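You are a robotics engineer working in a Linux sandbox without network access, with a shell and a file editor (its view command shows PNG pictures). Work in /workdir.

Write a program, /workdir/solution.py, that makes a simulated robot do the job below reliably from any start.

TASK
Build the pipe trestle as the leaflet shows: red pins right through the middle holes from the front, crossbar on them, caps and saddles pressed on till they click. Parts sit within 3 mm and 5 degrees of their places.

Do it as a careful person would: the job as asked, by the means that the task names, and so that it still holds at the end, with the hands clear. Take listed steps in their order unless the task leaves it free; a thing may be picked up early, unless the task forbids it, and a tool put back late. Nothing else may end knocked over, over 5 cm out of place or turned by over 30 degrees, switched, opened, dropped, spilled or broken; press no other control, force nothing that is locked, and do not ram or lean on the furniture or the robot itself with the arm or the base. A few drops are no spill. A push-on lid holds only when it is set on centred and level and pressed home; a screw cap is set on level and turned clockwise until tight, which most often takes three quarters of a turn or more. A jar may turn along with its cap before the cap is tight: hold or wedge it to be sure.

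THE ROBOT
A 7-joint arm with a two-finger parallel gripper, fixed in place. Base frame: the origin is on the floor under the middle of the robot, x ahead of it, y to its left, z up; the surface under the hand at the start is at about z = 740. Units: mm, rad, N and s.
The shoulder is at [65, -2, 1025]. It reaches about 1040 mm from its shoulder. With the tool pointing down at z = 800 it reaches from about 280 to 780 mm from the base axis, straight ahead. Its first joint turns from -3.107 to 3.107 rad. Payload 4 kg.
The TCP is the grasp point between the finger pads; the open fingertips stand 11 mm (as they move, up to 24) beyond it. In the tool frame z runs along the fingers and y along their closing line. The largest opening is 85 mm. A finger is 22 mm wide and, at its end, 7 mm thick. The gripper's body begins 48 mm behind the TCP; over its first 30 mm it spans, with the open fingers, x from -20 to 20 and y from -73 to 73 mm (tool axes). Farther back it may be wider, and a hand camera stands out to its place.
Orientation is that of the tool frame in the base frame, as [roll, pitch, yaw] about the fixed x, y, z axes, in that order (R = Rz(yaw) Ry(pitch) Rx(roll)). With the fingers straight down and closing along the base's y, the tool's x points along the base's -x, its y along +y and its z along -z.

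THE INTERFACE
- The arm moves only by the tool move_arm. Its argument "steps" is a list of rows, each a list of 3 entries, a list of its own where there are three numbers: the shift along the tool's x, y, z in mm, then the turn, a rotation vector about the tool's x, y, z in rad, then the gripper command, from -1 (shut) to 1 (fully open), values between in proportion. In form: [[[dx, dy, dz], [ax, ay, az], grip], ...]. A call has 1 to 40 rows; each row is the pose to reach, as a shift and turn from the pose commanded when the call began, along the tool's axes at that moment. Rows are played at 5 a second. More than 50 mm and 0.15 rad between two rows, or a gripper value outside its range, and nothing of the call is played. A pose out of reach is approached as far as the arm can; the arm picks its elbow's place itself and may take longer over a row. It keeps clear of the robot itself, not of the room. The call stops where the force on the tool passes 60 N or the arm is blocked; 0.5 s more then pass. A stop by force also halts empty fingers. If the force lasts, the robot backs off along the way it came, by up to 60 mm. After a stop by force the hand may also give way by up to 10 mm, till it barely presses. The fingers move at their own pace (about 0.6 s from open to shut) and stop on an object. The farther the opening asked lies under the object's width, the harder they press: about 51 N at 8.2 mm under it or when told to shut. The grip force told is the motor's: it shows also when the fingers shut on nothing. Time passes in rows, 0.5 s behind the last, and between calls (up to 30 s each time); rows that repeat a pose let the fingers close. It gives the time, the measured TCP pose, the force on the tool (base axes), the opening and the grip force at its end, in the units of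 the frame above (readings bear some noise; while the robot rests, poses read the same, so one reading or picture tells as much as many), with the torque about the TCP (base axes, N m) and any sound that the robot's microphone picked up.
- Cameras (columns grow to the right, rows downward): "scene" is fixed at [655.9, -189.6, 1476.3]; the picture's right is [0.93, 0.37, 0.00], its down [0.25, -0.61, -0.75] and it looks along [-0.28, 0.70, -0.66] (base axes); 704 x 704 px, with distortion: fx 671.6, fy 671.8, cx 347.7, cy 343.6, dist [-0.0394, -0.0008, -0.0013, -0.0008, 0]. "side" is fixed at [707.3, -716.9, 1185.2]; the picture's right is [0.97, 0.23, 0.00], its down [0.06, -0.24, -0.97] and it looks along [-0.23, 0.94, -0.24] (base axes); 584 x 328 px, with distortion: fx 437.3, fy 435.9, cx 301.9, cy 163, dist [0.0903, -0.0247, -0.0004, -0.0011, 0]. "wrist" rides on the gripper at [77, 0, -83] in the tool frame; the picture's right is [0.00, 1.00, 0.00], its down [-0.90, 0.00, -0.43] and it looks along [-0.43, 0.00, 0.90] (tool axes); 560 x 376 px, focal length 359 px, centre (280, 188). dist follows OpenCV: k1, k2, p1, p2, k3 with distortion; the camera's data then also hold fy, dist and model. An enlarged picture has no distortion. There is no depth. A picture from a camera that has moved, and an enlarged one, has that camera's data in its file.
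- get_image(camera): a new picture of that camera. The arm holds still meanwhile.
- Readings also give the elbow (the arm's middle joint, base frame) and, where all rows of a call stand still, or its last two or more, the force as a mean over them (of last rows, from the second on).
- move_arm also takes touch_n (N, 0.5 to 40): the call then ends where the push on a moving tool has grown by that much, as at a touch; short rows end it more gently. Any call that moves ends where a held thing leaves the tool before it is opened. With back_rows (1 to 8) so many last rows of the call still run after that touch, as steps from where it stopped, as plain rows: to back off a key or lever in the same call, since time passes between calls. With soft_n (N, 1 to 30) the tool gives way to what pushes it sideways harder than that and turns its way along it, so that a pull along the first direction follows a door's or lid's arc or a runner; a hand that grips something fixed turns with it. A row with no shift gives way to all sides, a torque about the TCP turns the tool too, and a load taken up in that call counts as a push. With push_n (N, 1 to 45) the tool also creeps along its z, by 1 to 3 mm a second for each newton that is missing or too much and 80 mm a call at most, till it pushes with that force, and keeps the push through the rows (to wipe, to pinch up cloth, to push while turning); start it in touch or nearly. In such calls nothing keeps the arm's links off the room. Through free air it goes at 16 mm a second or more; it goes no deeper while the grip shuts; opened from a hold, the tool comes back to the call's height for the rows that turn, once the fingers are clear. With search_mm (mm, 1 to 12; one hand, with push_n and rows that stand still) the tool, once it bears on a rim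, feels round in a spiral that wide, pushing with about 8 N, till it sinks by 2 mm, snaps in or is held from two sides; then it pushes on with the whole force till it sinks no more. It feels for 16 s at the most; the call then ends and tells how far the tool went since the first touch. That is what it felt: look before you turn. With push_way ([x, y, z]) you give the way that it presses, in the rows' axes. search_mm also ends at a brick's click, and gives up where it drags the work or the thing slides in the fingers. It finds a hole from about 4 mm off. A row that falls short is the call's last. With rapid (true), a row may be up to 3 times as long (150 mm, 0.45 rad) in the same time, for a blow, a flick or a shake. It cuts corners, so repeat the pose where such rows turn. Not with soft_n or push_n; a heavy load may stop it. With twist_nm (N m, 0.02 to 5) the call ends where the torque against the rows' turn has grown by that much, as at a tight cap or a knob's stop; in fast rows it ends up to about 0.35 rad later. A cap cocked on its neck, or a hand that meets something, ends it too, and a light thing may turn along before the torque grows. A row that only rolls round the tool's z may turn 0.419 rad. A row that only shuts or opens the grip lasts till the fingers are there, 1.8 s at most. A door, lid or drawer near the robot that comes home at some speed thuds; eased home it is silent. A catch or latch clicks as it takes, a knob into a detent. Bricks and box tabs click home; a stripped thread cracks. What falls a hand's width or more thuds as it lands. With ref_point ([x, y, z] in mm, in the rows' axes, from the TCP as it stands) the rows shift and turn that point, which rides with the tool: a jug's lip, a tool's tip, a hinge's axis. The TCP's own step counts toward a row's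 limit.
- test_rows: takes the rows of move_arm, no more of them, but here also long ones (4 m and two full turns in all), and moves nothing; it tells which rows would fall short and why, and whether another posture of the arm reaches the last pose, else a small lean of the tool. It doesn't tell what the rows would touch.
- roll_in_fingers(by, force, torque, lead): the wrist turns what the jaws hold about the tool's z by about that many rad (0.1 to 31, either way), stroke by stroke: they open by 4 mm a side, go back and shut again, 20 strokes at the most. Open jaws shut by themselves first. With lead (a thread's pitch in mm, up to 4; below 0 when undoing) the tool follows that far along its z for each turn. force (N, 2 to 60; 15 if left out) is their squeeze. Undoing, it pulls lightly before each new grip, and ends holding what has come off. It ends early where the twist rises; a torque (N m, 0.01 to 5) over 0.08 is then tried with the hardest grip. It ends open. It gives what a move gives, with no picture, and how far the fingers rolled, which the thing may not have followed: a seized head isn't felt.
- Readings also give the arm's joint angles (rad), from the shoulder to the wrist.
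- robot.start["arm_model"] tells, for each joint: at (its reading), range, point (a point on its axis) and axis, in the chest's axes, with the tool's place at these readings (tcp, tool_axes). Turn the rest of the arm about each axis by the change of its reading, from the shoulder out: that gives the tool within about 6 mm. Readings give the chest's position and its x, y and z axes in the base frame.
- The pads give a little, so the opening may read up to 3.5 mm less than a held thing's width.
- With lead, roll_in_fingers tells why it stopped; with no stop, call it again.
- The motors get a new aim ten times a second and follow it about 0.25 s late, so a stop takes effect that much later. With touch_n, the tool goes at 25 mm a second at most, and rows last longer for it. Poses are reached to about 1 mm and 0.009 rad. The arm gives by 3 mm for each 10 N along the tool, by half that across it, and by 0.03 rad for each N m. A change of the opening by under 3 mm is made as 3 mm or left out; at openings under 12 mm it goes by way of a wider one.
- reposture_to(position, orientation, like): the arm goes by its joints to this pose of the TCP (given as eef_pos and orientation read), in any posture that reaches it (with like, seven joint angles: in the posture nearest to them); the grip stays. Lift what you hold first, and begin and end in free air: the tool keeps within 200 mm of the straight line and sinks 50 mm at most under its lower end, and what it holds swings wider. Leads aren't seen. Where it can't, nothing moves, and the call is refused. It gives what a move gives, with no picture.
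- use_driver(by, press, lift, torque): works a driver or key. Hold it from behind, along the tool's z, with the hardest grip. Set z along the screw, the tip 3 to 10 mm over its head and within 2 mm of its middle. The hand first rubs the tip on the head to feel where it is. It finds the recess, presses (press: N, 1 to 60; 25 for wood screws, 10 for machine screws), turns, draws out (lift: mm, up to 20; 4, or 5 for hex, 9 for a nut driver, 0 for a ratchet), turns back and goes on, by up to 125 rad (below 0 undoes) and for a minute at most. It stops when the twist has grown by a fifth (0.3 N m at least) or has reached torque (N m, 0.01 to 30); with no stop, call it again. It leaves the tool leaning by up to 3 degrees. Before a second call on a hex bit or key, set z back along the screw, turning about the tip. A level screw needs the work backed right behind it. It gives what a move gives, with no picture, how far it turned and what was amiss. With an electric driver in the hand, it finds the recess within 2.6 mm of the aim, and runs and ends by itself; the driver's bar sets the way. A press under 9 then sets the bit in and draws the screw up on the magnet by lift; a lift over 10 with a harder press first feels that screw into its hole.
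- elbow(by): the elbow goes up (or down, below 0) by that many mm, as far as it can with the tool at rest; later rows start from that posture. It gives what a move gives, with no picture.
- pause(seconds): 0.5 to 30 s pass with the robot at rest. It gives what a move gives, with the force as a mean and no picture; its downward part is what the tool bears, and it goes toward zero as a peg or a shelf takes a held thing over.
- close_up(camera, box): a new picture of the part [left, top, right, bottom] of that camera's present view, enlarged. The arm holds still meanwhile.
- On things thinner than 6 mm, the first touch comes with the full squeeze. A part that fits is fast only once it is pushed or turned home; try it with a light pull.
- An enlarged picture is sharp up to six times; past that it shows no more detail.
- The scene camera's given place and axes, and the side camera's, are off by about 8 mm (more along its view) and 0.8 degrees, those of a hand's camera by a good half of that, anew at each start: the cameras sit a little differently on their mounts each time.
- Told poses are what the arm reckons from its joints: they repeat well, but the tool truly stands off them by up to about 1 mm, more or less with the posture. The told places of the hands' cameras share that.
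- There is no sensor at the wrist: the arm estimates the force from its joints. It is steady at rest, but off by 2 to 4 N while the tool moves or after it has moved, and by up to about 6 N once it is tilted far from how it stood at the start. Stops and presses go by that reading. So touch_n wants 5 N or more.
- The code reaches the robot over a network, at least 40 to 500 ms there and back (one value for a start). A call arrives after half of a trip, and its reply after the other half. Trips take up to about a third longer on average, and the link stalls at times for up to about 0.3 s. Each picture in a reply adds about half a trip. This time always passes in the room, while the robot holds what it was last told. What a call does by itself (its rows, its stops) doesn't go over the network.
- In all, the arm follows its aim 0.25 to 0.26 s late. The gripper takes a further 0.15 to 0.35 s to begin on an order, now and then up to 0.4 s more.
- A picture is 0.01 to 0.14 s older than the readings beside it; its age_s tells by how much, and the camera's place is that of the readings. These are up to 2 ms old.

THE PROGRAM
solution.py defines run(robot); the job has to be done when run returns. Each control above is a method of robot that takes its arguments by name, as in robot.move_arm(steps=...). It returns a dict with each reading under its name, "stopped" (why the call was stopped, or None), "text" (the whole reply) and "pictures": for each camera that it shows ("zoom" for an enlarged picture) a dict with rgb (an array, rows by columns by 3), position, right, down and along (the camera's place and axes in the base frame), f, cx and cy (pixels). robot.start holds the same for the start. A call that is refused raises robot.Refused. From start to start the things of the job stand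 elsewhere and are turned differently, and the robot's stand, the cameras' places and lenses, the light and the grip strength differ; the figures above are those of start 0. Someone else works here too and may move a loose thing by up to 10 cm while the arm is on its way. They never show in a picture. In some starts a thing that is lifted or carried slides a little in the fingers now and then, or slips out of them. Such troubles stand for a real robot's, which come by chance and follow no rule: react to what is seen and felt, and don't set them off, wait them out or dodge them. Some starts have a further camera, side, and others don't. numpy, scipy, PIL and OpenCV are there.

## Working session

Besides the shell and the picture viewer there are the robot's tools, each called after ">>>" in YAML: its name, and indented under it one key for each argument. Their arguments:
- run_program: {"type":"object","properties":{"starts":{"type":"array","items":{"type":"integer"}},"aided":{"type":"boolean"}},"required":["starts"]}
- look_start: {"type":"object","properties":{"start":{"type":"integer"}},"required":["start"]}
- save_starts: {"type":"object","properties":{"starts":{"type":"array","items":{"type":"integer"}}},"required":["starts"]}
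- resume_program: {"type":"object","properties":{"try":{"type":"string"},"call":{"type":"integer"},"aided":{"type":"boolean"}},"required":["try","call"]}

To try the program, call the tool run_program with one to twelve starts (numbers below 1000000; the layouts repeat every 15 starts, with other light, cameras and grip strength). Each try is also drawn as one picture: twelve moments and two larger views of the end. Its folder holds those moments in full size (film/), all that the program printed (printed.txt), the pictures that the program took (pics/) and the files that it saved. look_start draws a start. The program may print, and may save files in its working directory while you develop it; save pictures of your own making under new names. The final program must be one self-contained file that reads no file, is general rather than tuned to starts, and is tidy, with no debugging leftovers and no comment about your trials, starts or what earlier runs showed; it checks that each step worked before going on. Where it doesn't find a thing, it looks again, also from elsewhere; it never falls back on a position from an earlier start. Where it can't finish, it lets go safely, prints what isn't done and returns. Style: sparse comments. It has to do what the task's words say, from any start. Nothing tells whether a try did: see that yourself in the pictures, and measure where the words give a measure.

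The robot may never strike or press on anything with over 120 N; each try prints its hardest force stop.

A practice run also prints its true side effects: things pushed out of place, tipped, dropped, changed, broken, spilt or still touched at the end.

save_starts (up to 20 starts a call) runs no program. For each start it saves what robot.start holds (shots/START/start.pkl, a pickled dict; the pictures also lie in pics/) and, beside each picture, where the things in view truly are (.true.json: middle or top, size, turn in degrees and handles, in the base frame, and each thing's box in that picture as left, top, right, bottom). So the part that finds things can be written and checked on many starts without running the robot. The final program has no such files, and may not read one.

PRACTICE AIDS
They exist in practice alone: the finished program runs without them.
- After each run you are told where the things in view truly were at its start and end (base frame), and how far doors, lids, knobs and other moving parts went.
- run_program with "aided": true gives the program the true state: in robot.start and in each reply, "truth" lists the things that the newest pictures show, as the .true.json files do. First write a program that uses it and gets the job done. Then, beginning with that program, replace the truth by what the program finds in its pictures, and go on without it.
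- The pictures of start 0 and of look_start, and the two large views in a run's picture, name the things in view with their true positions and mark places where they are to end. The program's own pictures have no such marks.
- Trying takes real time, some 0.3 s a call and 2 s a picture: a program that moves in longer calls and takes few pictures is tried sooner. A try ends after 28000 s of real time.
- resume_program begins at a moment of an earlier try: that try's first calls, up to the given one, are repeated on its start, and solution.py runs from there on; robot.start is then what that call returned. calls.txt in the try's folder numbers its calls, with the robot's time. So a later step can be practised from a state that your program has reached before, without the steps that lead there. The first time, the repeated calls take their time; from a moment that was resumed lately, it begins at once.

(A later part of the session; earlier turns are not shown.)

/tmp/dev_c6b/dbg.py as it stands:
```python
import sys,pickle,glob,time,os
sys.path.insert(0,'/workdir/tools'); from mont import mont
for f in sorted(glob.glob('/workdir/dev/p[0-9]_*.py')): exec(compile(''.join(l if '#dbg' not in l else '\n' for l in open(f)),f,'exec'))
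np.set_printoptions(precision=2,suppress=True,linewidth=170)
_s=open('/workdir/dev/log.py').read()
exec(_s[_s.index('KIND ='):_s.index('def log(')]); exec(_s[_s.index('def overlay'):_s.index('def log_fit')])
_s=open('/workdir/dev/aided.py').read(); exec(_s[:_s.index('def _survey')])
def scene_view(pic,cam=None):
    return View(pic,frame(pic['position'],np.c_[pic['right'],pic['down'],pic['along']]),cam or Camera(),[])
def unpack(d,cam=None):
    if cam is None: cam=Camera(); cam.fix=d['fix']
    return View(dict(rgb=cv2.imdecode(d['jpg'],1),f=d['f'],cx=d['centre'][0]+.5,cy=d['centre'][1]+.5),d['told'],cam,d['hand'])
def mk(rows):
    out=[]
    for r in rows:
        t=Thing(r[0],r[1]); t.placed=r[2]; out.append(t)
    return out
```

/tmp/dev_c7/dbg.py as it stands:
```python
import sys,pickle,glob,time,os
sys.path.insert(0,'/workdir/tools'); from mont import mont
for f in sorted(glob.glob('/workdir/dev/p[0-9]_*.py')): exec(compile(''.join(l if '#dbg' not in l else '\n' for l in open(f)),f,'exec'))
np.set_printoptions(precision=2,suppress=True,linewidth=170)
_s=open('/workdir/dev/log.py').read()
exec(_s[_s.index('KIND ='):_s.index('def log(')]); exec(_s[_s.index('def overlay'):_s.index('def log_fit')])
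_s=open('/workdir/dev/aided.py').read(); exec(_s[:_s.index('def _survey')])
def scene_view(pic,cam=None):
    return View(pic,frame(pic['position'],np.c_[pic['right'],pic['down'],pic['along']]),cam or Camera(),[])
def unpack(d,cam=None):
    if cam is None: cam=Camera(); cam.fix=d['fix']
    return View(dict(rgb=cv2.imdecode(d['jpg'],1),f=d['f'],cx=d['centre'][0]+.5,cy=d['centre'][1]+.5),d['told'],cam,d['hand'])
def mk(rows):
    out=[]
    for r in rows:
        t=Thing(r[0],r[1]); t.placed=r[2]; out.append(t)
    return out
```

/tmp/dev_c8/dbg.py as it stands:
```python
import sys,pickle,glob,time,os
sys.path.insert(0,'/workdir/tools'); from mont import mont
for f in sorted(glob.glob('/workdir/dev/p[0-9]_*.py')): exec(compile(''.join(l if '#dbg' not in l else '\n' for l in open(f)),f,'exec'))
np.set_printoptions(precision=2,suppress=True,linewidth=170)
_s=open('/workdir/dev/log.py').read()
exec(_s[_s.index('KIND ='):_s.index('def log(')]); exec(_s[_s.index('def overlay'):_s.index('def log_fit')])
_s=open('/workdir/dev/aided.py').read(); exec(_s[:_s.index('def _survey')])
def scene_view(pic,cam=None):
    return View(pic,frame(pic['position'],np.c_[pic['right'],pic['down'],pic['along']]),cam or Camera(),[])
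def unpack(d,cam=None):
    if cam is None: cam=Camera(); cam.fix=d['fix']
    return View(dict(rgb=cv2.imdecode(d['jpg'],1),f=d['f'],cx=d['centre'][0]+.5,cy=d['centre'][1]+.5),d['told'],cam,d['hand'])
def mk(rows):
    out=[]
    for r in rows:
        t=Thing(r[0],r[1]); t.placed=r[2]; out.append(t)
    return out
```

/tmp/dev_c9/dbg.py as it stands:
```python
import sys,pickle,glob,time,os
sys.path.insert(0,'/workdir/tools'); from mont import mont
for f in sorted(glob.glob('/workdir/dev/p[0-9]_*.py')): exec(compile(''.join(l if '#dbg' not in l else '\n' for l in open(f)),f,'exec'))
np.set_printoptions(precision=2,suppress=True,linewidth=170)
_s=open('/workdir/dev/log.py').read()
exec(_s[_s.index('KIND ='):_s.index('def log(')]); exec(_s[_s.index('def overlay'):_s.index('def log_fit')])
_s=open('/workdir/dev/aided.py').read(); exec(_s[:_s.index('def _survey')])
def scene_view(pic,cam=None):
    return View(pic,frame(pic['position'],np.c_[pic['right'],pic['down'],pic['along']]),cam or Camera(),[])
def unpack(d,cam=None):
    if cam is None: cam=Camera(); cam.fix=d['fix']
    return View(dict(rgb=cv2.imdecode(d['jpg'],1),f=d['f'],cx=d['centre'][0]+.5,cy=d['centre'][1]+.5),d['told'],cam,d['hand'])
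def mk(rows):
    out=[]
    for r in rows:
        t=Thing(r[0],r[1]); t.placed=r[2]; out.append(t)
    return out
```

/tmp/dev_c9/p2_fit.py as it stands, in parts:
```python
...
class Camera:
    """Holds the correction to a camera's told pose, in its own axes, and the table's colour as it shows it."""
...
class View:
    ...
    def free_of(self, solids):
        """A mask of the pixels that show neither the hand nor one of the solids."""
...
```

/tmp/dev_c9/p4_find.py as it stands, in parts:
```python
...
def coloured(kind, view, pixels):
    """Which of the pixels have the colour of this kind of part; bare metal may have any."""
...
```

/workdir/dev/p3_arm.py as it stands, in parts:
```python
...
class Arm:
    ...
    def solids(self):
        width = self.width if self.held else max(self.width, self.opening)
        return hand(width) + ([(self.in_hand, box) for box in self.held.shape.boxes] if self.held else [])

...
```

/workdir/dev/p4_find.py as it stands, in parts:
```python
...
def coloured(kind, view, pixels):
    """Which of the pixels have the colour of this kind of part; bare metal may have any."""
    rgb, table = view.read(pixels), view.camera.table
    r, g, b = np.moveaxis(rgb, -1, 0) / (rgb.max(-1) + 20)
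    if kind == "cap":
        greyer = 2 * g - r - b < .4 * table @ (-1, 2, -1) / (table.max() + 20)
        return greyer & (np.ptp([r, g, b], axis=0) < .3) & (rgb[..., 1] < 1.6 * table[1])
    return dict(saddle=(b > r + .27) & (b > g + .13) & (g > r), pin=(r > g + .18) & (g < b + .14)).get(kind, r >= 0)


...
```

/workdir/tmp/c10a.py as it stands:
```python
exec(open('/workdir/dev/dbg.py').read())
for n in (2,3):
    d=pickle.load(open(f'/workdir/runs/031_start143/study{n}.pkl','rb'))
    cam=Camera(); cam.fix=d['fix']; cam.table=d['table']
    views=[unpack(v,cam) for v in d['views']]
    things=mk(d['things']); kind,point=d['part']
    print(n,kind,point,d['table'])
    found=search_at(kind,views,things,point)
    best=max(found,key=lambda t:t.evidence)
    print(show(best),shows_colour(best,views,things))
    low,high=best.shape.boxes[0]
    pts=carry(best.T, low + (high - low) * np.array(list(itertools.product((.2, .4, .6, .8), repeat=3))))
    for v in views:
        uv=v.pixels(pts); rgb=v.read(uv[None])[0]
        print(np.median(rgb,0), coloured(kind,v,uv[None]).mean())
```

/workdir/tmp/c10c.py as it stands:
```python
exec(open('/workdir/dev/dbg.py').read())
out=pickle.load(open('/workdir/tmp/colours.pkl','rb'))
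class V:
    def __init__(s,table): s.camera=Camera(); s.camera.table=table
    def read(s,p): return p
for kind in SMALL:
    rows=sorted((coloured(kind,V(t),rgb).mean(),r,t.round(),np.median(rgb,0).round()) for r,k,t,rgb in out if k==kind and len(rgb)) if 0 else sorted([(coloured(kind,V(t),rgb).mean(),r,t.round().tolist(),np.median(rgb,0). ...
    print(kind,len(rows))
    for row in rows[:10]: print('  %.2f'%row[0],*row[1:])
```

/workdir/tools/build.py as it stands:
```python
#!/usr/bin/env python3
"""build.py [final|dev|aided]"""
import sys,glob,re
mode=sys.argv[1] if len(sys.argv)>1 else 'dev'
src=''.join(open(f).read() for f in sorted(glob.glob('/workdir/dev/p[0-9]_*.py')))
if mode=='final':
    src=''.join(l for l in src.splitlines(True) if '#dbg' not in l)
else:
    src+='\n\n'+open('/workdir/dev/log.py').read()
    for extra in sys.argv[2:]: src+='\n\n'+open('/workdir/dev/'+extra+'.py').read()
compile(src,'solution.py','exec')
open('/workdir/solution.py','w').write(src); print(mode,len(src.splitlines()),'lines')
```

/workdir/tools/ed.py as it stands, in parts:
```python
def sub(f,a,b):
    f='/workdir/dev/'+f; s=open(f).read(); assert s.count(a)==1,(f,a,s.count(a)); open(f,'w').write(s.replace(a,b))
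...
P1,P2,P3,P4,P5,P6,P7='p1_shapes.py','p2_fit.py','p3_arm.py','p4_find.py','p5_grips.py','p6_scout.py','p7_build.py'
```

```bash
cd /workdir && cp -r dev /tmp/dev_c10 && cat > tmp/e13.py <<'E'
exec(open('/workdir/tools/ed.py').read())
sub(P4,'''    if kind == "cap":
        greyer = 2 * g - r - b < .4 * table @ (-1, 2, -1) / (table.max() + 20)
        return greyer & (np.ptp([r, g, b], axis=0) < .3) & (rgb[..., 1] < 1.6 * table[1])
    return dict(saddle=(b > r + .27) & (b > g + .13) & (g > r), pin=(r > g + .18) & (g < b + .14)).get(kind, r >= 0)
''','''    glare = rgb.max(-1) > 240
    if kind == "cap":
        greyer = 2 * g - r - b < .4 * table @ (-1, 2, -1) / (table.max() + 20)
        return greyer & (np.ptp([r, g, b], axis=0) < .3) & (rgb[..., 1] < 1.6 * table[1])
    if kind == "saddle":
        return (b > r + .27) & (b > g + .13) & (g > r) | glare & (g > r + .15) & (b > g - .02)
    if kind == "pin":
        return (r > g + .18) & (g < b + .14) | glare & (r > g + .1) & (g < b + .06)
    return np.ones_like(glare)
''')
E
python3 tmp/e13.py && python3 tmp/c10a.py && python3 tmp/c10c.py
cat > tmp/c10d.py <<'E'
exec(open('/workdir/dev/dbg.py').read())
# share of pixels outside known small parts that newly count as coloured
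files=[f for f in sorted(glob.glob('/workdir/runs/*/scan1.pkl')) if int(f.split('/')[3][:3])>=18]
res=[]
for f in files:
    d=pickle.load(open(f,'rb'))
    if 'table' not in d: continue
    cam=Camera(); cam.fix=d['fix']; cam.table=d['table']
    views=[unpack(v,cam) for v in d['views']]
    things=mk(d['things'])
    n={'saddle':0,'pin':0}
    for v in views[::2]:
        free=v.free_of([(T,b+[[-4],[4]]) for t in things if t.kind in ('saddle','pin','leaflet') for T,b in t.solids()])>0
        uv=np.dstack(np.meshgrid(np.arange(v.size[0]),np.arange(v.size[1]))).astype(np.float32)
        glare=v.read(uv).max(-1)>240
        for k in n: n[k]+=int((coloured(k,v,uv)&free&glare).sum())
    res.append((n['saddle'],n['pin'],f.split('/')[3]))
print(sorted(res)[-6:]); print(sorted(res,key=lambda r:r[1])[-6:])
E
python3 tmp/c10d.py
```

```text
2 saddle [690.  90. 760.] [106.86 141.85 109.51]
saddle (689.6 90.1 760.0) yaw -76.7 tilt 90.0 sc 0.69 ev 160 True
[156.53 216.76 248.89] 1.0
[178.19 242.69 254.47] 1.0
[183.8  250.72 254.22] 1.0
3 saddle [689.96  90.21 760.  ] [106.86 141.85 109.51]
saddle (690.1 90.0 760.0) yaw -45.7 tilt 90.0 sc 0.64 ev 135 True
[183.54 251.37 254.44] 1.0
[158.6  216.86 244.75] 1.0
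[176.01 240.53 254.  ] 1.0
cap 156
  0.99 022_start114 [76.0, 95.0, 69.0] [66.0, 68.0, 67.0]
  1.00 018_start14 [107.0, 135.0, 108.0] [116.0, 123.0, 132.0]
  1.00 018_start14 [107.0, 135.0, 108.0] [124.0, 129.0, 137.0]
  1.00 018_start3 [101.0, 123.0, 98.0] [91.0, 94.0, 99.0]
  1.00 018_start3 [101.0, 123.0, 98.0] [117.0, 121.0, 127.0]
  1.00 018_start35 [66.0, 88.0, 71.0] [60.0, 67.0, 72.0]
  1.00 018_start35 [66.0, 88.0, 71.0] [64.0, 71.0, 77.0]
  1.00 018_start38 [86.0, 108.0, 84.0] [83.0, 88.0, 92.0]
  1.00 018_start38 [86.0, 108.0, 84.0] [86.0, 92.0, 98.0]
  1.00 018_start41 [118.0, 158.0, 135.0] [114.0, 127.0, 140.0]
saddle 156
  0.87 029_start308 [93.0, 120.0, 93.0] [106.0, 176.0, 243.0]
  0.87 030_start149 [76.0, 95.0, 77.0] [96.0, 152.0, 234.0]
  0.87 028_start308 [94.0, 122.0, 94.0] [105.0, 177.0, 244.0]
  0.89 022_start119 [96.0, 125.0, 99.0] [113.0, 177.0, 234.0]
  0.92 024_start132 [110.0, 137.0, 103.0] [90.0, 161.0, 252.0]
  0.92 030_start144 [119.0, 152.0, 122.0] [111.0, 175.0, 249.0]
  0.93 024_start134 [92.0, 115.0, 86.0] [107.0, 181.0, 254.0]
  0.93 022_start119 [96.0, 125.0, 99.0] [118.0, 177.0, 235.0]
  0.94 018_start14 [107.0, 135.0, 108.0] [113.0, 182.0, 254.0]
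  0.94 022_start117 [100.0, 133.0, 101.0] [95.0, 167.0, 240.0]
pin 156
  0.89 022_start116 [135.0, 170.0, 136.0] [251.0, 155.0, 149.0]
  0.93 022_start116 [135.0, 170.0, 136.0] [251.0, 140.0, 133.0]
  0.96 024_start131 [87.0, 112.0, 90.0] [234.0, 98.0, 94.0]
  0.97 024_start130 [84.0, 105.0, 79.0] [230.0, 88.0, 72.0]
  0.97 024_start131 [87.0, 112.0, 90.0] [235.0, 89.0, 84.0]
  0.97 018_start41 [118.0, 158.0, 135.0] [247.0, 128.0, 127.0]
  0.97 029_start308 [93.0, 120.0, 93.0] [215.0, 113.0, 105.0]
  0.97 030_start146 [92.0, 115.0, 85.0] [248.0, 117.0, 100.0]
  0.97 024_start130 [84.0, 105.0, 79.0] [232.0, 88.0, 73.0]
  0.97 028_start311 [96.0, 120.0, 89.0] [247.0, 102.0, 89.0]
[(0, 228, '024_start134'), (0, 234, '026_start307'), (0, 242, '019_start106'), (0, 321, '030_start149'), (0, 326, '018_start14'), (5239, 1803, '025_start307')]
[(0, 228, '024_start134'), (0, 234, '026_start307'), (0, 242, '019_start106'), (0, 321, '030_start149'), (0, 326, '018_start14'), (5239, 1803, '025_start307')]
```

```bash
cd /workdir && cat dev/p1_shapes.py
```

```text
"""Builds the pipe trestle: posts, pins, crossbar, caps and saddles, in the leaflet's order."""
import contextlib
import itertools

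import cv2
import numpy as np
from scipy.spatial.transform import Rotation

EX, EY, EZ = np.eye(3)
TABLE_Z = 740.0

# Sizes of the kit (mm). In the foot's frame x runs along it and the front is at -y.
POST_X, SADDLE_X = 100.0, 36.0
PLATE_TOP, SOCKET_TOP, POST_LENGTH, MIDDLE_HOLE = 12.0, 54.0, 170.0, 95.0
PIN_SEAT, PIN_TIP, PIN_REST = 38.0, 68.0, 6.0
BAR_TOP, CAP_PLUG, SADDLE_LEG = 33.0, 12.0, 17.0


def rot(vector):
    return Rotation.from_rotvec(vector).as_matrix()


def rotvec(R):
    return Rotation.from_matrix(R).as_rotvec()


def frame(p=(0, 0, 0), R=None):
    T = np.eye(4)
    T[:3, 3] = p
    if R is not None:
        T[:3, :3] = R
    return T


def turn(axis, angle):
    return frame(R=rot(np.asarray(axis, float) * angle))


def flat(x, y, z, yaw):
    return frame((x, y, z), rot(EZ * yaw))


def inverse(T):
    return frame(-T[:3, :3].T @ T[:3, 3], T[:3, :3].T)


def carry(T, points):
    return np.asarray(points, float) @ T[:3, :3].T + T[:3, 3]


def shifted(T, by):
    return frame(T[:3, 3] + by, T[:3, :3])


def unit(v):
    return v / (np.linalg.norm(v, axis=-1, keepdims=True) + 1e-12)


def wrap(angle):
    return (angle + np.pi) % (2 * np.pi) - np.pi


def yaw_of(T):
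    return np.arctan2(T[1, 0], T[0, 0])


def apart(A, B):
    """Distance and angle between two poses."""
    return np.linalg.norm(A[:3, 3] - B[:3, 3]), np.linalg.norm(rotvec(A[:3, :3].T @ B[:3, :3]))


# ---------------------------------------------------------------- shapes

# Pairs of colour mixes, one of which rises across an edge from outside to inside. ANY takes whatever change there is.
ANY, LIGHT, DARK, BLUE, RED = np.tile([(0, 0, 0), (.59, .59, .59), (-.59, -.59, -.59), (-.3, -.7, 1), (1, -1.3, 0)], 2)
BLACK = np.array([1, -2, 1, -.1, -.1, -.25])


def span(x, y, z):
    """A box as its low and high corner; a single number is a width about zero."""
    return np.array([(-s / 2, s / 2) if np.isscalar(s) else s for s in (x, y, z)], float).T


def corners(box):
    return np.array(list(itertools.product(*box.T)))


def rounded(box, r, axes=(0, 1, 2)):
    """Hull points of a box with its edges rounded across the given axes."""
    mask = np.isin(np.arange(3), axes)
    ways = unit(np.array([w for w in itertools.product((0, 1, 2), repeat=3) if any(w * mask)]) * mask)
    ways = np.unique(ways.round(6), axis=0)
    middle, half = box.mean(0), (box[1] - box[0]) / 2
    return np.vstack([middle + s * (half - r * mask + r * ways) for s in corners(span(2, 2, 2))])


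def lathe(*rings):
    """Hull points of a solid of revolution about y, from (y, radius) rings."""
    a = np.linspace(0, 2 * np.pi, 32, endpoint=False)
    return np.vstack([np.c_[r * np.cos(a), np.full_like(a, y), r * np.sin(a)] for y, r in rings])


def loop(points, inward, T, colour):
    """Edge samples on the xy plane of T, as rows of point, tangent, inward way, facing way and colour."""
    inward = inward @ T[:3, :3].T
    facing = np.tile(T[:3, 2], (len(points), 1))
    return np.hstack([carry(T, points), np.cross(inward, facing), inward, facing, np.tile(colour, (len(points), 1))])


def oblong(w, h, T, colour, step=3.0, corner=3.0, sides=(0, 1, 2, 3)):
    points, inward = [], []
    for side in sides:
        out, along = rot(EZ * side * np.pi / 2)[:, :2].T
        depth, length = (w, h) if side % 2 == 0 else (h, w)
        for s in np.linspace(corner - length / 2, length / 2 - corner, max(2, int(length / step))):
            points.append(out * depth / 2 + along * s)
            inward.append(-out)
    return loop(np.array(points), np.array(inward), T, colour)


def circle(r, T, colour, count=10):
    a = np.linspace(0, 2 * np.pi, count, endpoint=False)
    out = np.c_[np.cos(a), np.sin(a), 0 * a]
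    return loop(out * r, -out, T, colour)


class Shape:
    """Convex pieces that make the outline, drawn edges, and boxes that hide things and stand in the way.

    rests are the ways it can lie on the table, as turns in degrees about x and y; the first is the usual one.
    mark holds points that stand out from what lies a distance to either side along x, and that distance.
    """

    def __init__(self, pieces, edges, boxes, symmetry=1, rests=((0, 0),), mark=None):
        self.pieces, self.boxes, self.symmetry, self.mark = pieces, boxes, symmetry, mark
        self.edges = np.vstack(edges) if edges else np.zeros((0, 18))
        self.turns = [turn(EZ, 2 * np.pi * k / symmetry) for k in range(symmetry)]
        self.rests = [rot(np.radians((*rest, 0))) for rest in rests]
        self.corners = np.vstack([corners(b) for b in boxes])
        self.hull = np.vstack([points for points, _ in pieces]) if pieces else self.corners
        self.middle = (self.corners.min(0) + self.corners.max(0)) / 2
        self.radius = np.linalg.norm(self.corners - self.middle, axis=1).max()

    def resting(self, R, xy=(0, 0), floor=0.0):
        """The pose, turned by R, with the middle over xy and the lowest point this far over the table."""
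        return frame((*(xy - (R @ self.middle)[:2]), TABLE_Z + floor - (self.hull @ R[2]).min()), R)


def foot_shape():
    edges = [oblong(90.3, 18.3, frame((0, -30, PLATE_TOP + .2)), LIGHT, corner=2)]
    boxes = [span(300, 90, (0, PLATE_TOP))]
    for x in (-POST_X, POST_X):
        edges.append(oblong(33.8, 33.8, frame((x, 0, SOCKET_TOP)), DARK, step=4, corner=4))
        boxes.append(span((x - 19, x + 19), 38, (PLATE_TOP, SOCKET_TOP)))
    edges.append(oblong(299.6, 89.6, frame((0, 0, PLATE_TOP - .5)), ANY, step=8))
    return Shape([], edges, boxes)


def post_shape():
    body = span(30, 30, (0, POST_LENGTH))
    edges = []
    for end in (frame((0, 0, POST_LENGTH)), turn(EX, np.pi)):
        edges += [oblong(30.1, 30.1, end, ANY, corner=4), oblong(26, 26, end, DARK, step=2)]
    for side, z in itertools.product(range(4), (MIDDLE_HOLE - 25, MIDDLE_HOLE, MIDDLE_HOLE + 25)):
        edges.append(circle(4.7, turn(EZ, side * np.pi / 2) @ frame((15, 0, z)) @ turn(EY, np.pi / 2), ANY, 14))
    return Shape([(rounded(body, 3, (0, 1)), ANY)], edges, [body], 4, ((0, 0), (90, 0), (180, 0)))


def bar_shape():
    tube = span(163, 30, (3, BAR_TOP))
    pieces, boxes = [(rounded(tube, 2.5, (1, 2)), ANY)], [tube]
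    edges = [oblong(160, 28.4, frame((0, 0, BAR_TOP - .3)), LIGHT, step=5, sides=(1, 3))]
    for s in (-1, 1):
        sleeve = span((s * POST_X - 18.5, s * POST_X + 18.5), 37, (0, 36))
        pieces.append((rounded(sleeve, 3, (0, 1)), ANY))
        boxes.append(sleeve)
        for end in (frame((s * POST_X, 0, 36)), frame((s * POST_X, 0, 0)) @ turn(EX, np.pi)):
            edges += [oblong(37.1, 37.1, end, ANY, corner=4), oblong(32.4, 32.4, end, DARK)]
        edges.append(oblong(16.6, 8.6, frame((s * SADDLE_X, 0, BAR_TOP)), DARK, step=2, corner=2))
        edges += [oblong(19.6, 8.5, frame((x, -15 * s, 18)) @ turn(EX, s * np.pi / 2), DARK, corner=2) for x in (-54, -18, 18, 54)]
    slots = [(s * SADDLE_X + x, y, BAR_TOP) for s in (-1, 1) for x in (-4, 0, 4) for y in range(-4, 5)]
    return Shape(pieces, edges, boxes, 2, ((0, 0), (90, 0), (180, 0)), (slots, 16))


def pin_shape():
    """The shaft mirrors its surroundings, so only its collar and tip count toward the outline."""
    pieces = [(lathe((-15, 7.3), (-14.5, 8.5), (-13.2, 9), (13.2, 9), (14.5, 8.5), (15, 7.3)), RED),
              (lathe((15, 5.5), (23, 5.5)), ANY), (lathe((23, 4), (57, 4)), None),
              (lathe((56, 3.9), (62, 3.9), (PIN_TIP, 1.5)), ANY)]
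    edges = [circle(5.5, frame((0, 15, 0)) @ turn(EX, -np.pi / 2), -RED, 24),
             circle(8.9, frame((0, -13.8, 0)) @ turn(EX, np.pi / 2), ANY, 36)]
    boxes = [span(18, (-14, 15), 18), span(7.5, (15, PIN_TIP), 7.5)]
    return Shape(pieces, edges, boxes, 1, ((0, 0), (-5.3, 0)), (np.outer(range(20, 62, 3), EY), 8))


def cap_shape():
    head, plug = span(34, 34, (CAP_PLUG, 21)), span(25, 25, (0, CAP_PLUG))
    pieces = [(rounded(head, 2), BLACK), (rounded(plug, 1), BLACK)]
    return Shape(pieces, [], [head, plug], 4, ((0, 0), (72, 0), (90, 0), (180, 0)))


def saddle_shape():
    profile = [(0, 21.5), (5, 22.2), (10, 24.6), (13, 27.2), (15.7, 31), (20, 31)]
    pieces = []
    for s in (-1, 1):
        for (x0, z0), (x1, z1) in zip(profile, profile[1:]):
            section = [(x0, SADDLE_LEG), (x1, SADDLE_LEG), (x1, z1), (x0, z0)]
            pieces.append((np.array([(s * x, y, z) for x, z in section for y in (-18.4, 18.4)]), BLUE))
        section = [(18.4, SADDLE_LEG), (15.4, SADDLE_LEG), (15.4, 4), (17.4, 0), (18.4, 0)]
        pieces.append((np.array([(x, s * y, z) for y, z in section for x in (-14, 14)], float), BLUE))
    boxes = [span(40, 37, (SADDLE_LEG, 31))] + [span(28, y, (0, SADDLE_LEG)) for y in ((-18.5, -15.5), (15.5, 18.5))]
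    return Shape(pieces, [], boxes, 2, ((0, 0), (90, 0), (0, 90), (0, 70), (180, 0)))


def leaflet_shape():
    edges = [oblong(420, 300, frame(), ANY, step=16, sides=(0, 1, 2)), oblong(420, 300, frame(), LIGHT, step=12, sides=(3,))]
    return Shape([], edges, [span(420, (-150, -90), (-10.5, 0)), span(420, (-90, 150), (-10.5, 0))], rests=((60, 0),))


SHAPES = dict(foot=foot_shape(), post=post_shape(), crossbar=bar_shape(), pin=pin_shape(),
              cap=cap_shape(), saddle=saddle_shape(), leaflet=leaflet_shape())


def tip_reach(width):
    """How far the fingertips stand beyond the TCP at this opening."""
    return np.interp(width, (0, 18, 30, 45, 60, 72, 85), (24, 23.8, 23.2, 21.5, 18.6, 15.4, 11))


def hand_boxes(width):
    """The hand in the tool frame; the first two boxes are the pads."""
    w, tip = width / 2, tip_reach(width)
    finger = [(22, 0, 7, tip - 38, tip), (16, 7, 13.5, tip - 38, tip - 6), (30, 0, 32, tip - 58, tip - 36)]
    boxes = [span(x, sorted((s * (w + a), s * (w + b))), (z0, z1)) for x, a, b, z0, z1 in finger for s in (-1, 1)]
    return boxes + [span(30, 104 + width / 2, (-55, -38)), span(40, 124 + width / 4, (-100, -50)),
                    span(80, 80, (-350, -96)), span((-54, -30), 34, (-126, -81)),
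                    span((62, 101), 36, (-120, -80)), span((36, 82), 92, (-178, -104))]


class Thing:
    def __init__(self, kind, T):
        self.kind, self.shape, self.T = kind, SHAPES[kind], T
        self.placed = False
        self.score = self.evidence = 0.0

    @property
    def middle(self):
        return carry(self.T, self.shape.middle)

    @property
    def body(self):
        """The middle of the thing, or of a pin's handle."""
        return self.T[:3, 3] if self.kind == "pin" else self.middle

    def solids(self):
        return [(self.T, box) for box in self.shape.boxes]
```

```bash
cd /workdir && cat dev/p3_arm.py dev/p5_grips.py
```

```text
# ---------------------------------------------------------------- moving the arm

SHOULDER = np.array([60, 0, 1025.0])
UPPER_ARM, FOREARM, WRIST = 420.8, 314.4, 309.5
LONGEST = 716.0
MAST_HEAD, MAST_ROOM = np.array([-20, 157, 1530.0]), 160.0
PLAY, SLIGHT, HOVER = 16.0, 7.0, 70.0
DOWN = turn(EX, np.pi)
MOUNT = frame((77, 0, -83), Rotation.from_matrix([[0, -.9027, -.4303], [1, 0, 0], [0, -.4303, .9027]]).as_matrix())


class Trouble(Exception):
    """A step did not go as planned; patience is how often the same may happen before it is given up."""
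    patience = 4


class NoWay(Trouble):
    """The hand cannot get there from where it is."""


class Lost(Trouble):
    """A thing is not where it was thought to be."""

    def __init__(self, thing, how, patience=7):
        super().__init__(f"the {thing.kind} {how}")
        self.thing, self.patience = thing, patience


def posture(T):
    """With the elbow up: the arm's stretch, the wrist's twist and bend, the hand's roll and the room to the stand's mast."""
    def dot(a, b):
        return np.clip((a * b).sum(-1), -1, 1)

    x, y, z, at = np.moveaxis(np.asarray(T)[..., :3, :], -1, 0)
    way = at - WRIST * z - SHOULDER
    stretch, side = np.linalg.norm(way, axis=-1), unit(np.cross(EZ, way))
    sag = np.arccos(np.clip((FOREARM ** 2 + stretch ** 2 - UPPER_ARM ** 2) / (2 * FOREARM * stretch), -1, 1))[..., None]
    forearm = unit(way) * np.cos(sag) + np.cross(side, unit(way)) * np.sin(sag)
    hinge = unit(np.cross(forearm, z))
    head = MAST_HEAD - SHOULDER - way
    room = np.linalg.norm(head - forearm * np.clip((head * forearm).sum(-1, keepdims=True), -FOREARM, 0), axis=-1)
    room = np.minimum(room, MAST_ROOM + 300 * (1.65 - np.arctan2(way[..., 1], way[..., 0])))
    return stretch, np.arccos(dot(hinge, side)), np.arccos(dot(forearm, z)), np.arctan2(dot(hinge, x), -dot(hinge, y)), room


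def reachable(T, slack=0.0):
    stretch, twist, bend, roll, room = posture(T)
    off_body = np.linalg.norm(np.asarray(T)[..., :2, 3] - SHOULDER[:2], axis=-1) > 180 - 100 * slack
    return (off_body & (stretch > 270 - 200 * slack) & (stretch < LONGEST + 50 * slack) & (twist < 1.4 + 2 * slack)
            & (bend > .3 - slack) & (bend < 1.95 + slack) & (np.abs(roll) < 2.97 + slack)
            & (room > MAST_ROOM - 80 * min(slack, .2)))


def polar(T):
    """A tool pose as bearing, radius, height, lean (two) and spin; at spin 0 the camera points outward."""
    x, y = T[:2, 3] - SHOULDER[:2]
    bearing = np.arctan2(y, x)
    R = (turn(EZ, -bearing) @ T @ DOWN)[:3, :3]
    lean = unit(np.cross(EZ, R[:, 2])) * np.arccos(np.clip(R[2, 2], -1, 1))
    return np.array([bearing, np.hypot(x, y), T[2, 3], lean[0], lean[1], yaw_of(rot(-lean) @ R)])


def wound(T, roll):
    """The polar form with the spin on the same turn as the hand's last joint."""
    c = polar(T)
    c[5] = roll + wrap(c[5] - roll)
    return c


def from_polar(c):
    bearing, radius, z, lean_x, lean_y, spin = c
    return flat(*SHOULDER[:2], 0, bearing) @ frame((radius, 0, z), rot((lean_x, lean_y, 0))) @ turn(EZ, spin) @ DOWN


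def leaned(T):
    """The pose, leaned about the TCP as far as it takes to keep the wrist within reach."""
    way = T[:3, 3] - SHOULDER
    far = np.linalg.norm(way)
    most = np.arccos(np.clip((far ** 2 + WRIST ** 2 - LONGEST ** 2) / (2 * far * WRIST), -1, 1))
    excess = max(0.0, np.arccos(np.clip(T[:3, 2] @ way / far, -1, 1)) - most)
    return frame(T[:3, 3], rot(unit(np.cross(T[:3, 2], way)) * excess) @ T[:3, :3])


def line(A, B, step=30.0, angle=.11):
    distance, swing = apart(A, B)
    count = int(max(distance / step, swing / angle)) + 1
    spin = rotvec(A[:3, :3].T @ B[:3, :3])
    return [frame(A[:3, 3] + (B - A)[:3, 3] * s, A[:3, :3] @ rot(spin * s)) for s in np.arange(1, count + 1) / count]


def arc(a, b):
    change = np.abs(b - a)
    length = np.linalg.norm([change[0] * max(a[1], b[1]), change[1], change[2]])
    count = int(max(length / 30, (change[0] + change[5] + np.hypot(change[3], change[4])) / .11)) + 1
    return [leaned(from_polar(a + (b - a) * s)) for s in np.arange(1, count + 1) / count]


def clearance(poses, carried, fixed, enough=40.0):
    """For each pose, the least gap between the solids carried there and the fixed ones."""
    def spread(T, boxes):
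        halves = (T[..., :3, :3] * (boxes[:, 1] - boxes[:, 0])[:, None] / 2).reshape(-1, 3, 3)
        return ((T[..., :3, :3] * boxes.mean(1)[:, None]).sum(-1) + T[..., :3, 3]).reshape(-1, 3), halves

    least = np.full(len(poses), float(enough))
    if not (len(poses) and carried and fixed):
        return least
    a, A = spread(np.array(poses)[:, None] @ np.array([T for T, _ in carried]), np.array([b for _, b in carried]))
    b, B = spread(np.array([T for T, _ in fixed]), np.array([b for _, b in fixed]))
    i, j = np.nonzero((np.abs(a[:, None] - b) - np.abs(A).sum(2)[:, None] - np.abs(B).sum(2)).max(2) < enough)
    u, v = A[i].transpose(0, 2, 1), B[j].transpose(0, 2, 1)
    axes = unit(np.hstack([u, v, np.cross(u[:, :, None], v[:, None]).reshape(-1, 9, 3) + 1e-6]))
    gaps = np.abs(axes @ (a[i] - b[j])[..., None])[..., 0] - np.abs(axes @ A[i]).sum(2) - np.abs(axes @ B[j]).sum(2)
    np.minimum.at(least, i // len(carried), gaps.max(1))
    return least


def backed(T, distance):
    return T @ frame((0, 0, -distance))


def route(A, roll, B, carried, fixed):
    """Poses from A to B: straight if that is short and free, else over the top of what stands between."""
    def free(poses, margin):
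        return clearance(poses, carried, fixed, margin + 1).min() > margin

    def crest(c, height, inward, lean, bearing):
        return np.r_[min(c[0], bearing), max(c[1] - inward, min(c[1], 330)), height, c[3:5] * lean, c[5]]

    first, last = clearance([A, B], carried, fixed) - 1.5
    a, b = wound(A, roll), wound(B, posture(B)[3])
    if apart(A, B)[0] < 150 and free(arc(a, b), min(first, last, 35)) and reachable(arc(a, b), .1).all():
        return arc(a, b)
    bearings = [np.pi] + [bearing for bearing in (1.35, 1.15) if bearing < max(a[0], b[0])]
    for wanted, back, slack in ((35, 0, .1), (25, 0, .1), (12, 60, .1), (4, 30, .1), (12, 0, 9), (4, 30, 9)):
        start, end = wound(backed(A, back), a[5]), wound(backed(B, back), b[5])
        for rise, *course in itertools.product(range(0, 400, 25), (0, 70, 140), (1, .4), bearings):
            height = max(start[2], end[2]) + rise
            up, over = crest(start, height, *course), crest(end, height, *course)
            across = arc(up, over)
            if height > 1280 or not free(across, wanted):
                continue
            leave, arrive = arc(start, up), arc(over, end)
            if back:
                leave, arrive = arc(a, start) + leave, arrive + arc(end, b)
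            if (free(leave, min(first, wanted / 2)) and free(arrive, min(last, wanted / 2))
                    and reachable(leave + across + arrive, slack).all()):
                return leave + across + arrive
    raise NoWay("there is no free way for the hand")


def hand(width):
    return [(frame(), box) for box in hand_boxes(width)]


class Arm:
    def __init__(self, robot):
        self.robot = robot
        self.opening, self.clicks = 85.0, 0
        self.held, self.in_hand, self.held_width = None, None, 0.0
        self.read(robot.start)
        self.aim = self.T

    def read(self, reply):
        self.T = frame(reply["eef_pos"], Rotation.from_euler("xyz", reply["orientation"]).as_matrix())
        self.width, self.joints = reply["gripper_width"], reply["joint angles"]
        self.clicks += any(line.startswith("heard") and ("snap" in line or "click" in line)
                           for line in reply["text"].splitlines())
        self.force = np.array(reply["contact_force"], float)
        if self.held:
            self.held.T = self.T @ self.in_hand

    def solids(self):
        width = self.width if self.held else max(self.width, self.opening)
        return hand(width) + ([(self.in_hand, box) for box in self.held.shape.boxes] if self.held else [])

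    def play(self, poses, rest=0, **options):
        """Goes through the poses and tells whether the last one was reached."""
        poses = list(poses) + list(poses[-1:]) * rest
        grip = float(np.clip(self.opening / 42.5 - 1, -1, 1))
        while poses:
            count = 22 if len(poses) > 25 else len(poses)
            batch, poses = poses[:count], poses[count:]
            steps = [inverse(self.aim) @ T for T in batch]
            rows = [[T[:3, 3].tolist(), rotvec(T[:3, :3]).tolist(), grip] for T in steps]
            try:
                reply = self.robot.move_arm(steps=rows, **options)
            except self.robot.Refused as refusal:
                raise Trouble(f"a move was refused: {refusal}") from None
            self.read(reply)
            log_move(self, batch, options, reply)  #dbg
            distance, angle = apart(self.T, batch[-1])
            short = reply["stopped"] or "out of reach" in reply["text"]
            self.aim = self.T if short or (rest and not poses and (distance > 3 or angle > .025)) else batch[-1]
            if self.held and ("left the tool" in reply["text"] or self.width < self.held_width - 6):
                self.lose()
            if short:
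                return False
        return True

    def lose(self):
        part, self.held = self.held, None
        self.set_opening(self.held_width + SLIGHT)
        self.back_off()
        raise Lost(part, "slipped out of the fingers")

    def slide(self, T, step=15.0, rest=1, **options):
        return self.play(line(self.aim, T, step), rest, **options)

    def back_off(self):
        self.slide(leaned(backed(self.T, 45)), rest=2)

    def set_opening(self, opening):
        self.opening = opening
        self.play([self.aim], 2)

    def press(self, way, force):
        """Presses with this force; the commanded pose then lies beyond the tool by what the arm gives."""
        self.play([self.aim], 5, push_n=force, push_way=(way @ self.aim[:3, :3]).tolist())
        self.aim = shifted(self.T, way * force * .55)

    def reach(self, T, rest=3):
        for _ in range(3):
            self.slide(T, rest=rest)
            if np.allclose(self.aim, T):
                return
            if np.linalg.norm(self.force) > 12:
                self.back_off()
                break
        raise Trouble("the hand did not get to its place")

    def trim(self, T, point=(0, 0, 0)):
        """Corrects the aim until this point of the tool reads where the pose T has it."""
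        self.reach(T)
        for _ in range(3):
            spin = rotvec(T[:3, :3] @ self.T[:3, :3].T)
            spin *= np.abs(spin) > .005
            at = carry(self.T, point)
            shift = carry(T, point) - at
            if np.abs(shift).max() < .6 and not spin.any():
                break
            self.play([frame(at + shift, rot(spin)) @ shifted(self.aim, -at)], 3)
            self.aim = T

    def leave_mast(self):
        """Swings away from the mast without rising toward its head."""
        here = wound(self.aim, self.joints[6])
        if here[0] > 1.1 and posture(self.aim)[4] < MAST_ROOM:
            self.play(arc(here, np.r_[1.1, here[1:]]), 3)

    def raise_elbow(self):
        if abs(self.joints[2]) > .45:
            with contextlib.suppress(self.robot.Refused):
                self.read(self.robot.elbow(by=200))

    def untwist(self):
        """Changes to the plain posture of the arm, with the tool ending where it is."""
        bearing, *_, spin = polar(self.T)
        with contextlib.suppress(self.robot.Refused):
            self.read(self.robot.reposture_to(
                position=self.T[:3, 3].tolist(), orientation=Rotation.from_matrix(self.T[:3, :3]).as_euler("xyz").tolist(),
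                like=[float(bearing), .3, 0, 1.45, 0, 1.4, float(spin)]))
            self.aim = self.T
            log("!! untwisted", np.array(self.joints))  #dbg


# ---------------------------------------------------------------- grips and places

class Grip:
    """Tool poses in a part's frame: the fingers close along one of its axes and reach past a point by bite."""

    def __init__(self, kind, point, axis, width, bite, cost=0.0):
        self.point, self.width, self.cost = np.array(point, float), width, cost
        across = frame(point) @ (turn(EZ, np.pi / 2), frame(), turn(EX, np.pi / 2))[axis]
        poses = []
        for flip, tilt in itertools.product((0, np.pi), np.radians(np.arange(-180, 180, 7.5))):
            askew = abs(wrap(4 * tilt)) / 4
            depth = (bite - 11 * np.sin(askew)) / np.cos(askew) - tip_reach(width)
            poses.append(across @ turn(EZ, flip) @ DOWN @ turn(EY, tilt) @ frame((0, 0, depth)))
        self.poses = np.array(poses)[clearance(poses, hand(width + 4), Thing(kind, frame()).solids()) > 1.5]


class Kind:
    """How a kind of part is held, goes in and is pushed home.

    It goes in along way, from depth before its seat, with the point lead first. variants are the poses, each with
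    a cost, in which it may be left at its seat, and nudges are changes of aim to try where it does not go in.
    It may have swung and sunk in the fingers by about one of swings and sinks. stages are depths at which to stop
    and look, and it can be let go when it is less than grace short of its seat.
    """

    def __init__(self, name, count, grips, pushes, depth, clicks=False, way=-EZ, lead=(0, 0, 0), standoff=30.0,
                 variants=None, nudges=None, swings=(), sinks=(0,), stages=(), grace=6.0):
        self.count, self.depth, self.clicks, self.way, self.lead, self.standoff = count, depth, clicks, way, lead, standoff
        self.swings, self.sinks, self.stages, self.grace = swings, sinks, stages, grace
        self.grips, self.pushes = ([Grip(name, *g) for g in given] for given in (grips, pushes))
        self.variants = variants or [(S, 0) for S in SHAPES[name].turns]
        self.nudges = nudges or [frame((x, y, 0)) for x, y in ((0, 0), (0, 0), (1.5, 0), (-1.5, 0), (0, 1.5), (0, -1.5))]


KIT = dict(
    crossbar=Kind("crossbar", 1, [((x, 0, 18), axis, 30, bite, abs(x) + 13 - bite) for x in (0, 25, -25)
                                  for axis in (1, 2) for bite in (13, 0)],
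                  [((0, 0, BAR_TOP), axis, 0, -3) for axis in (0, 1)], 71, swings=(0, .06, -.06, .14, -.14)),
    post=Kind("post", 2, [((0, 0, z), axis, 30, 10, (140 - z) / 4) for z in (140, 105, 65) for axis in (0, 1)],
              [((0, 0, POST_LENGTH), axis, 22, -3) for axis in (0, 1)], SOCKET_TOP - PLATE_TOP, standoff=40.0,
              swings=(0, .06, -.06, .14, -.14, .25, -.25), sinks=(0, 10, 20, 30), grace=33.0),
    pin=Kind("pin", 2, [((0, y, 0), 0, 18, bite, cost + 60 - 10 * bite) for y, cost in ((-4, 0), (-10, 10)) for bite in (6, 4)],
             [((0, -31, 0), 0, 0, 6)], 45,
             way=EY, lead=(0, PIN_TIP, 0), standoff=14.0,
             variants=[(frame((0, -short, 0)) @ turn(EY, roll), 3 * short + 70 * abs(roll))
                       for short in (0, 10) for roll in (0, .2, -.2, .4, -.4)],
             nudges=[frame(), turn(EX, .03)], swings=(.03, .1, .17, .25, .35, .5), stages=(10, 24, 38)),
    saddle=Kind("saddle", 2, [((0, 0, 18), 1, 37, 13), ((0, 0, 18), 1, 37, 9, 4), ((0, 0, 24), 0, 40, 12, 4),
                              ((0, 0, 24), 0, 40, 4, 14)], [((0, 0, 31), 0, 0, -2)], SADDLE_LEG, clicks=True),
    cap=Kind("cap", 2, [((0, 0, z), axis, width, bite, cost) for axis in (0, 1)
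                        for z, width, bite, cost in ((16.5, 34, 10.5, 0), (16.5, 34, 2, 25), (6, 25, 4, 15))],
             [((0, 0, 21), axis, 0, -3) for axis in (0, 1)], CAP_PLUG, clicks=True))


class Place:
    """Where a part belongs: at x along the foot, on or in the parts of bases and resting on those of props."""

    def __init__(self, kind, x, foot, bases=(), props=()):
        self.kind, self.x, self.foot, self.bases, self.props = kind, x, foot, bases, props
        self.part, self.clicked = None, False

    def __str__(self):
        return {-1: "left ", 0: "", 1: "right "}[np.sign(self.x)] + self.kind

    @property
    def hosts(self):
        return [base.part for base in self.bases] or [self.foot]

    @property
    def goal(self):
        T = self.hosts[0].T
        if self.kind == "post":
            return T @ frame((self.x, 0, PLATE_TOP))
        if self.kind == "pin":
            return frame(T[:3, 3], self.foot.T[:3, :3]) @ frame((0, -PIN_SEAT, MIDDLE_HOLE))
        if self.kind == "crossbar":
            a, b = (post.T[:3, 3] for post in self.hosts)
            return flat(*(a + b) / 2, np.arctan2(*(b - a)[1::-1])) @ frame((0, 0, MIDDLE_HOLE + 4.5))
        return T @ frame((0, 0, POST_LENGTH - CAP_PLUG) if self.kind == "cap" else (self.x, 0, BAR_TOP - SADDLE_LEG))

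    @property
    def way(self):
        return self.goal[:3, :3] @ KIT[self.kind].way

    def mouth(self, host):
        """Points round the spot of a host that takes the part."""
        x, z = dict(foot=(self.x, SOCKET_TOP), post=(0, POST_LENGTH), crossbar=(self.x, BAR_TOP))[host.kind]
        return carry(host.T, [(x + a, b, z) for a in (-19, 19) for b in (-19, 19)])

    def misfit(self, part):
        """How far the part stands short of its seat, beside it and askew."""
        offset = self.goal[:3, 3] - part.T[:3, 3]
        short = offset @ self.way
        askew = min(apart(self.goal @ S, part.T)[1] for S in part.shape.turns)
        return short, np.linalg.norm(offset - short * self.way), askew


def places_on(foot):
    posts = [Place("post", x, foot) for x in (-POST_X, POST_X)]
    pins, caps = ([Place(kind, post.x, foot, [post]) for post in posts] for kind in ("pin", "cap"))
    bar = Place("crossbar", 0, foot, posts, pins)
    return [*posts, *pins, bar, *caps, *(Place("saddle", x, foot, [bar]) for x in (-SADDLE_X, SADDLE_X))]


def top_spots(thing):
    points = carry(thing.T, thing.shape.corners[:8] if thing.kind == "pin" and thing.placed else thing.shape.corners)
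    return points[points[:, 2] > points[:, 2].max() - 22]
```

```bash
cd /workdir && python3 tools/build.py dev
```

```text
dev 1967 lines
```

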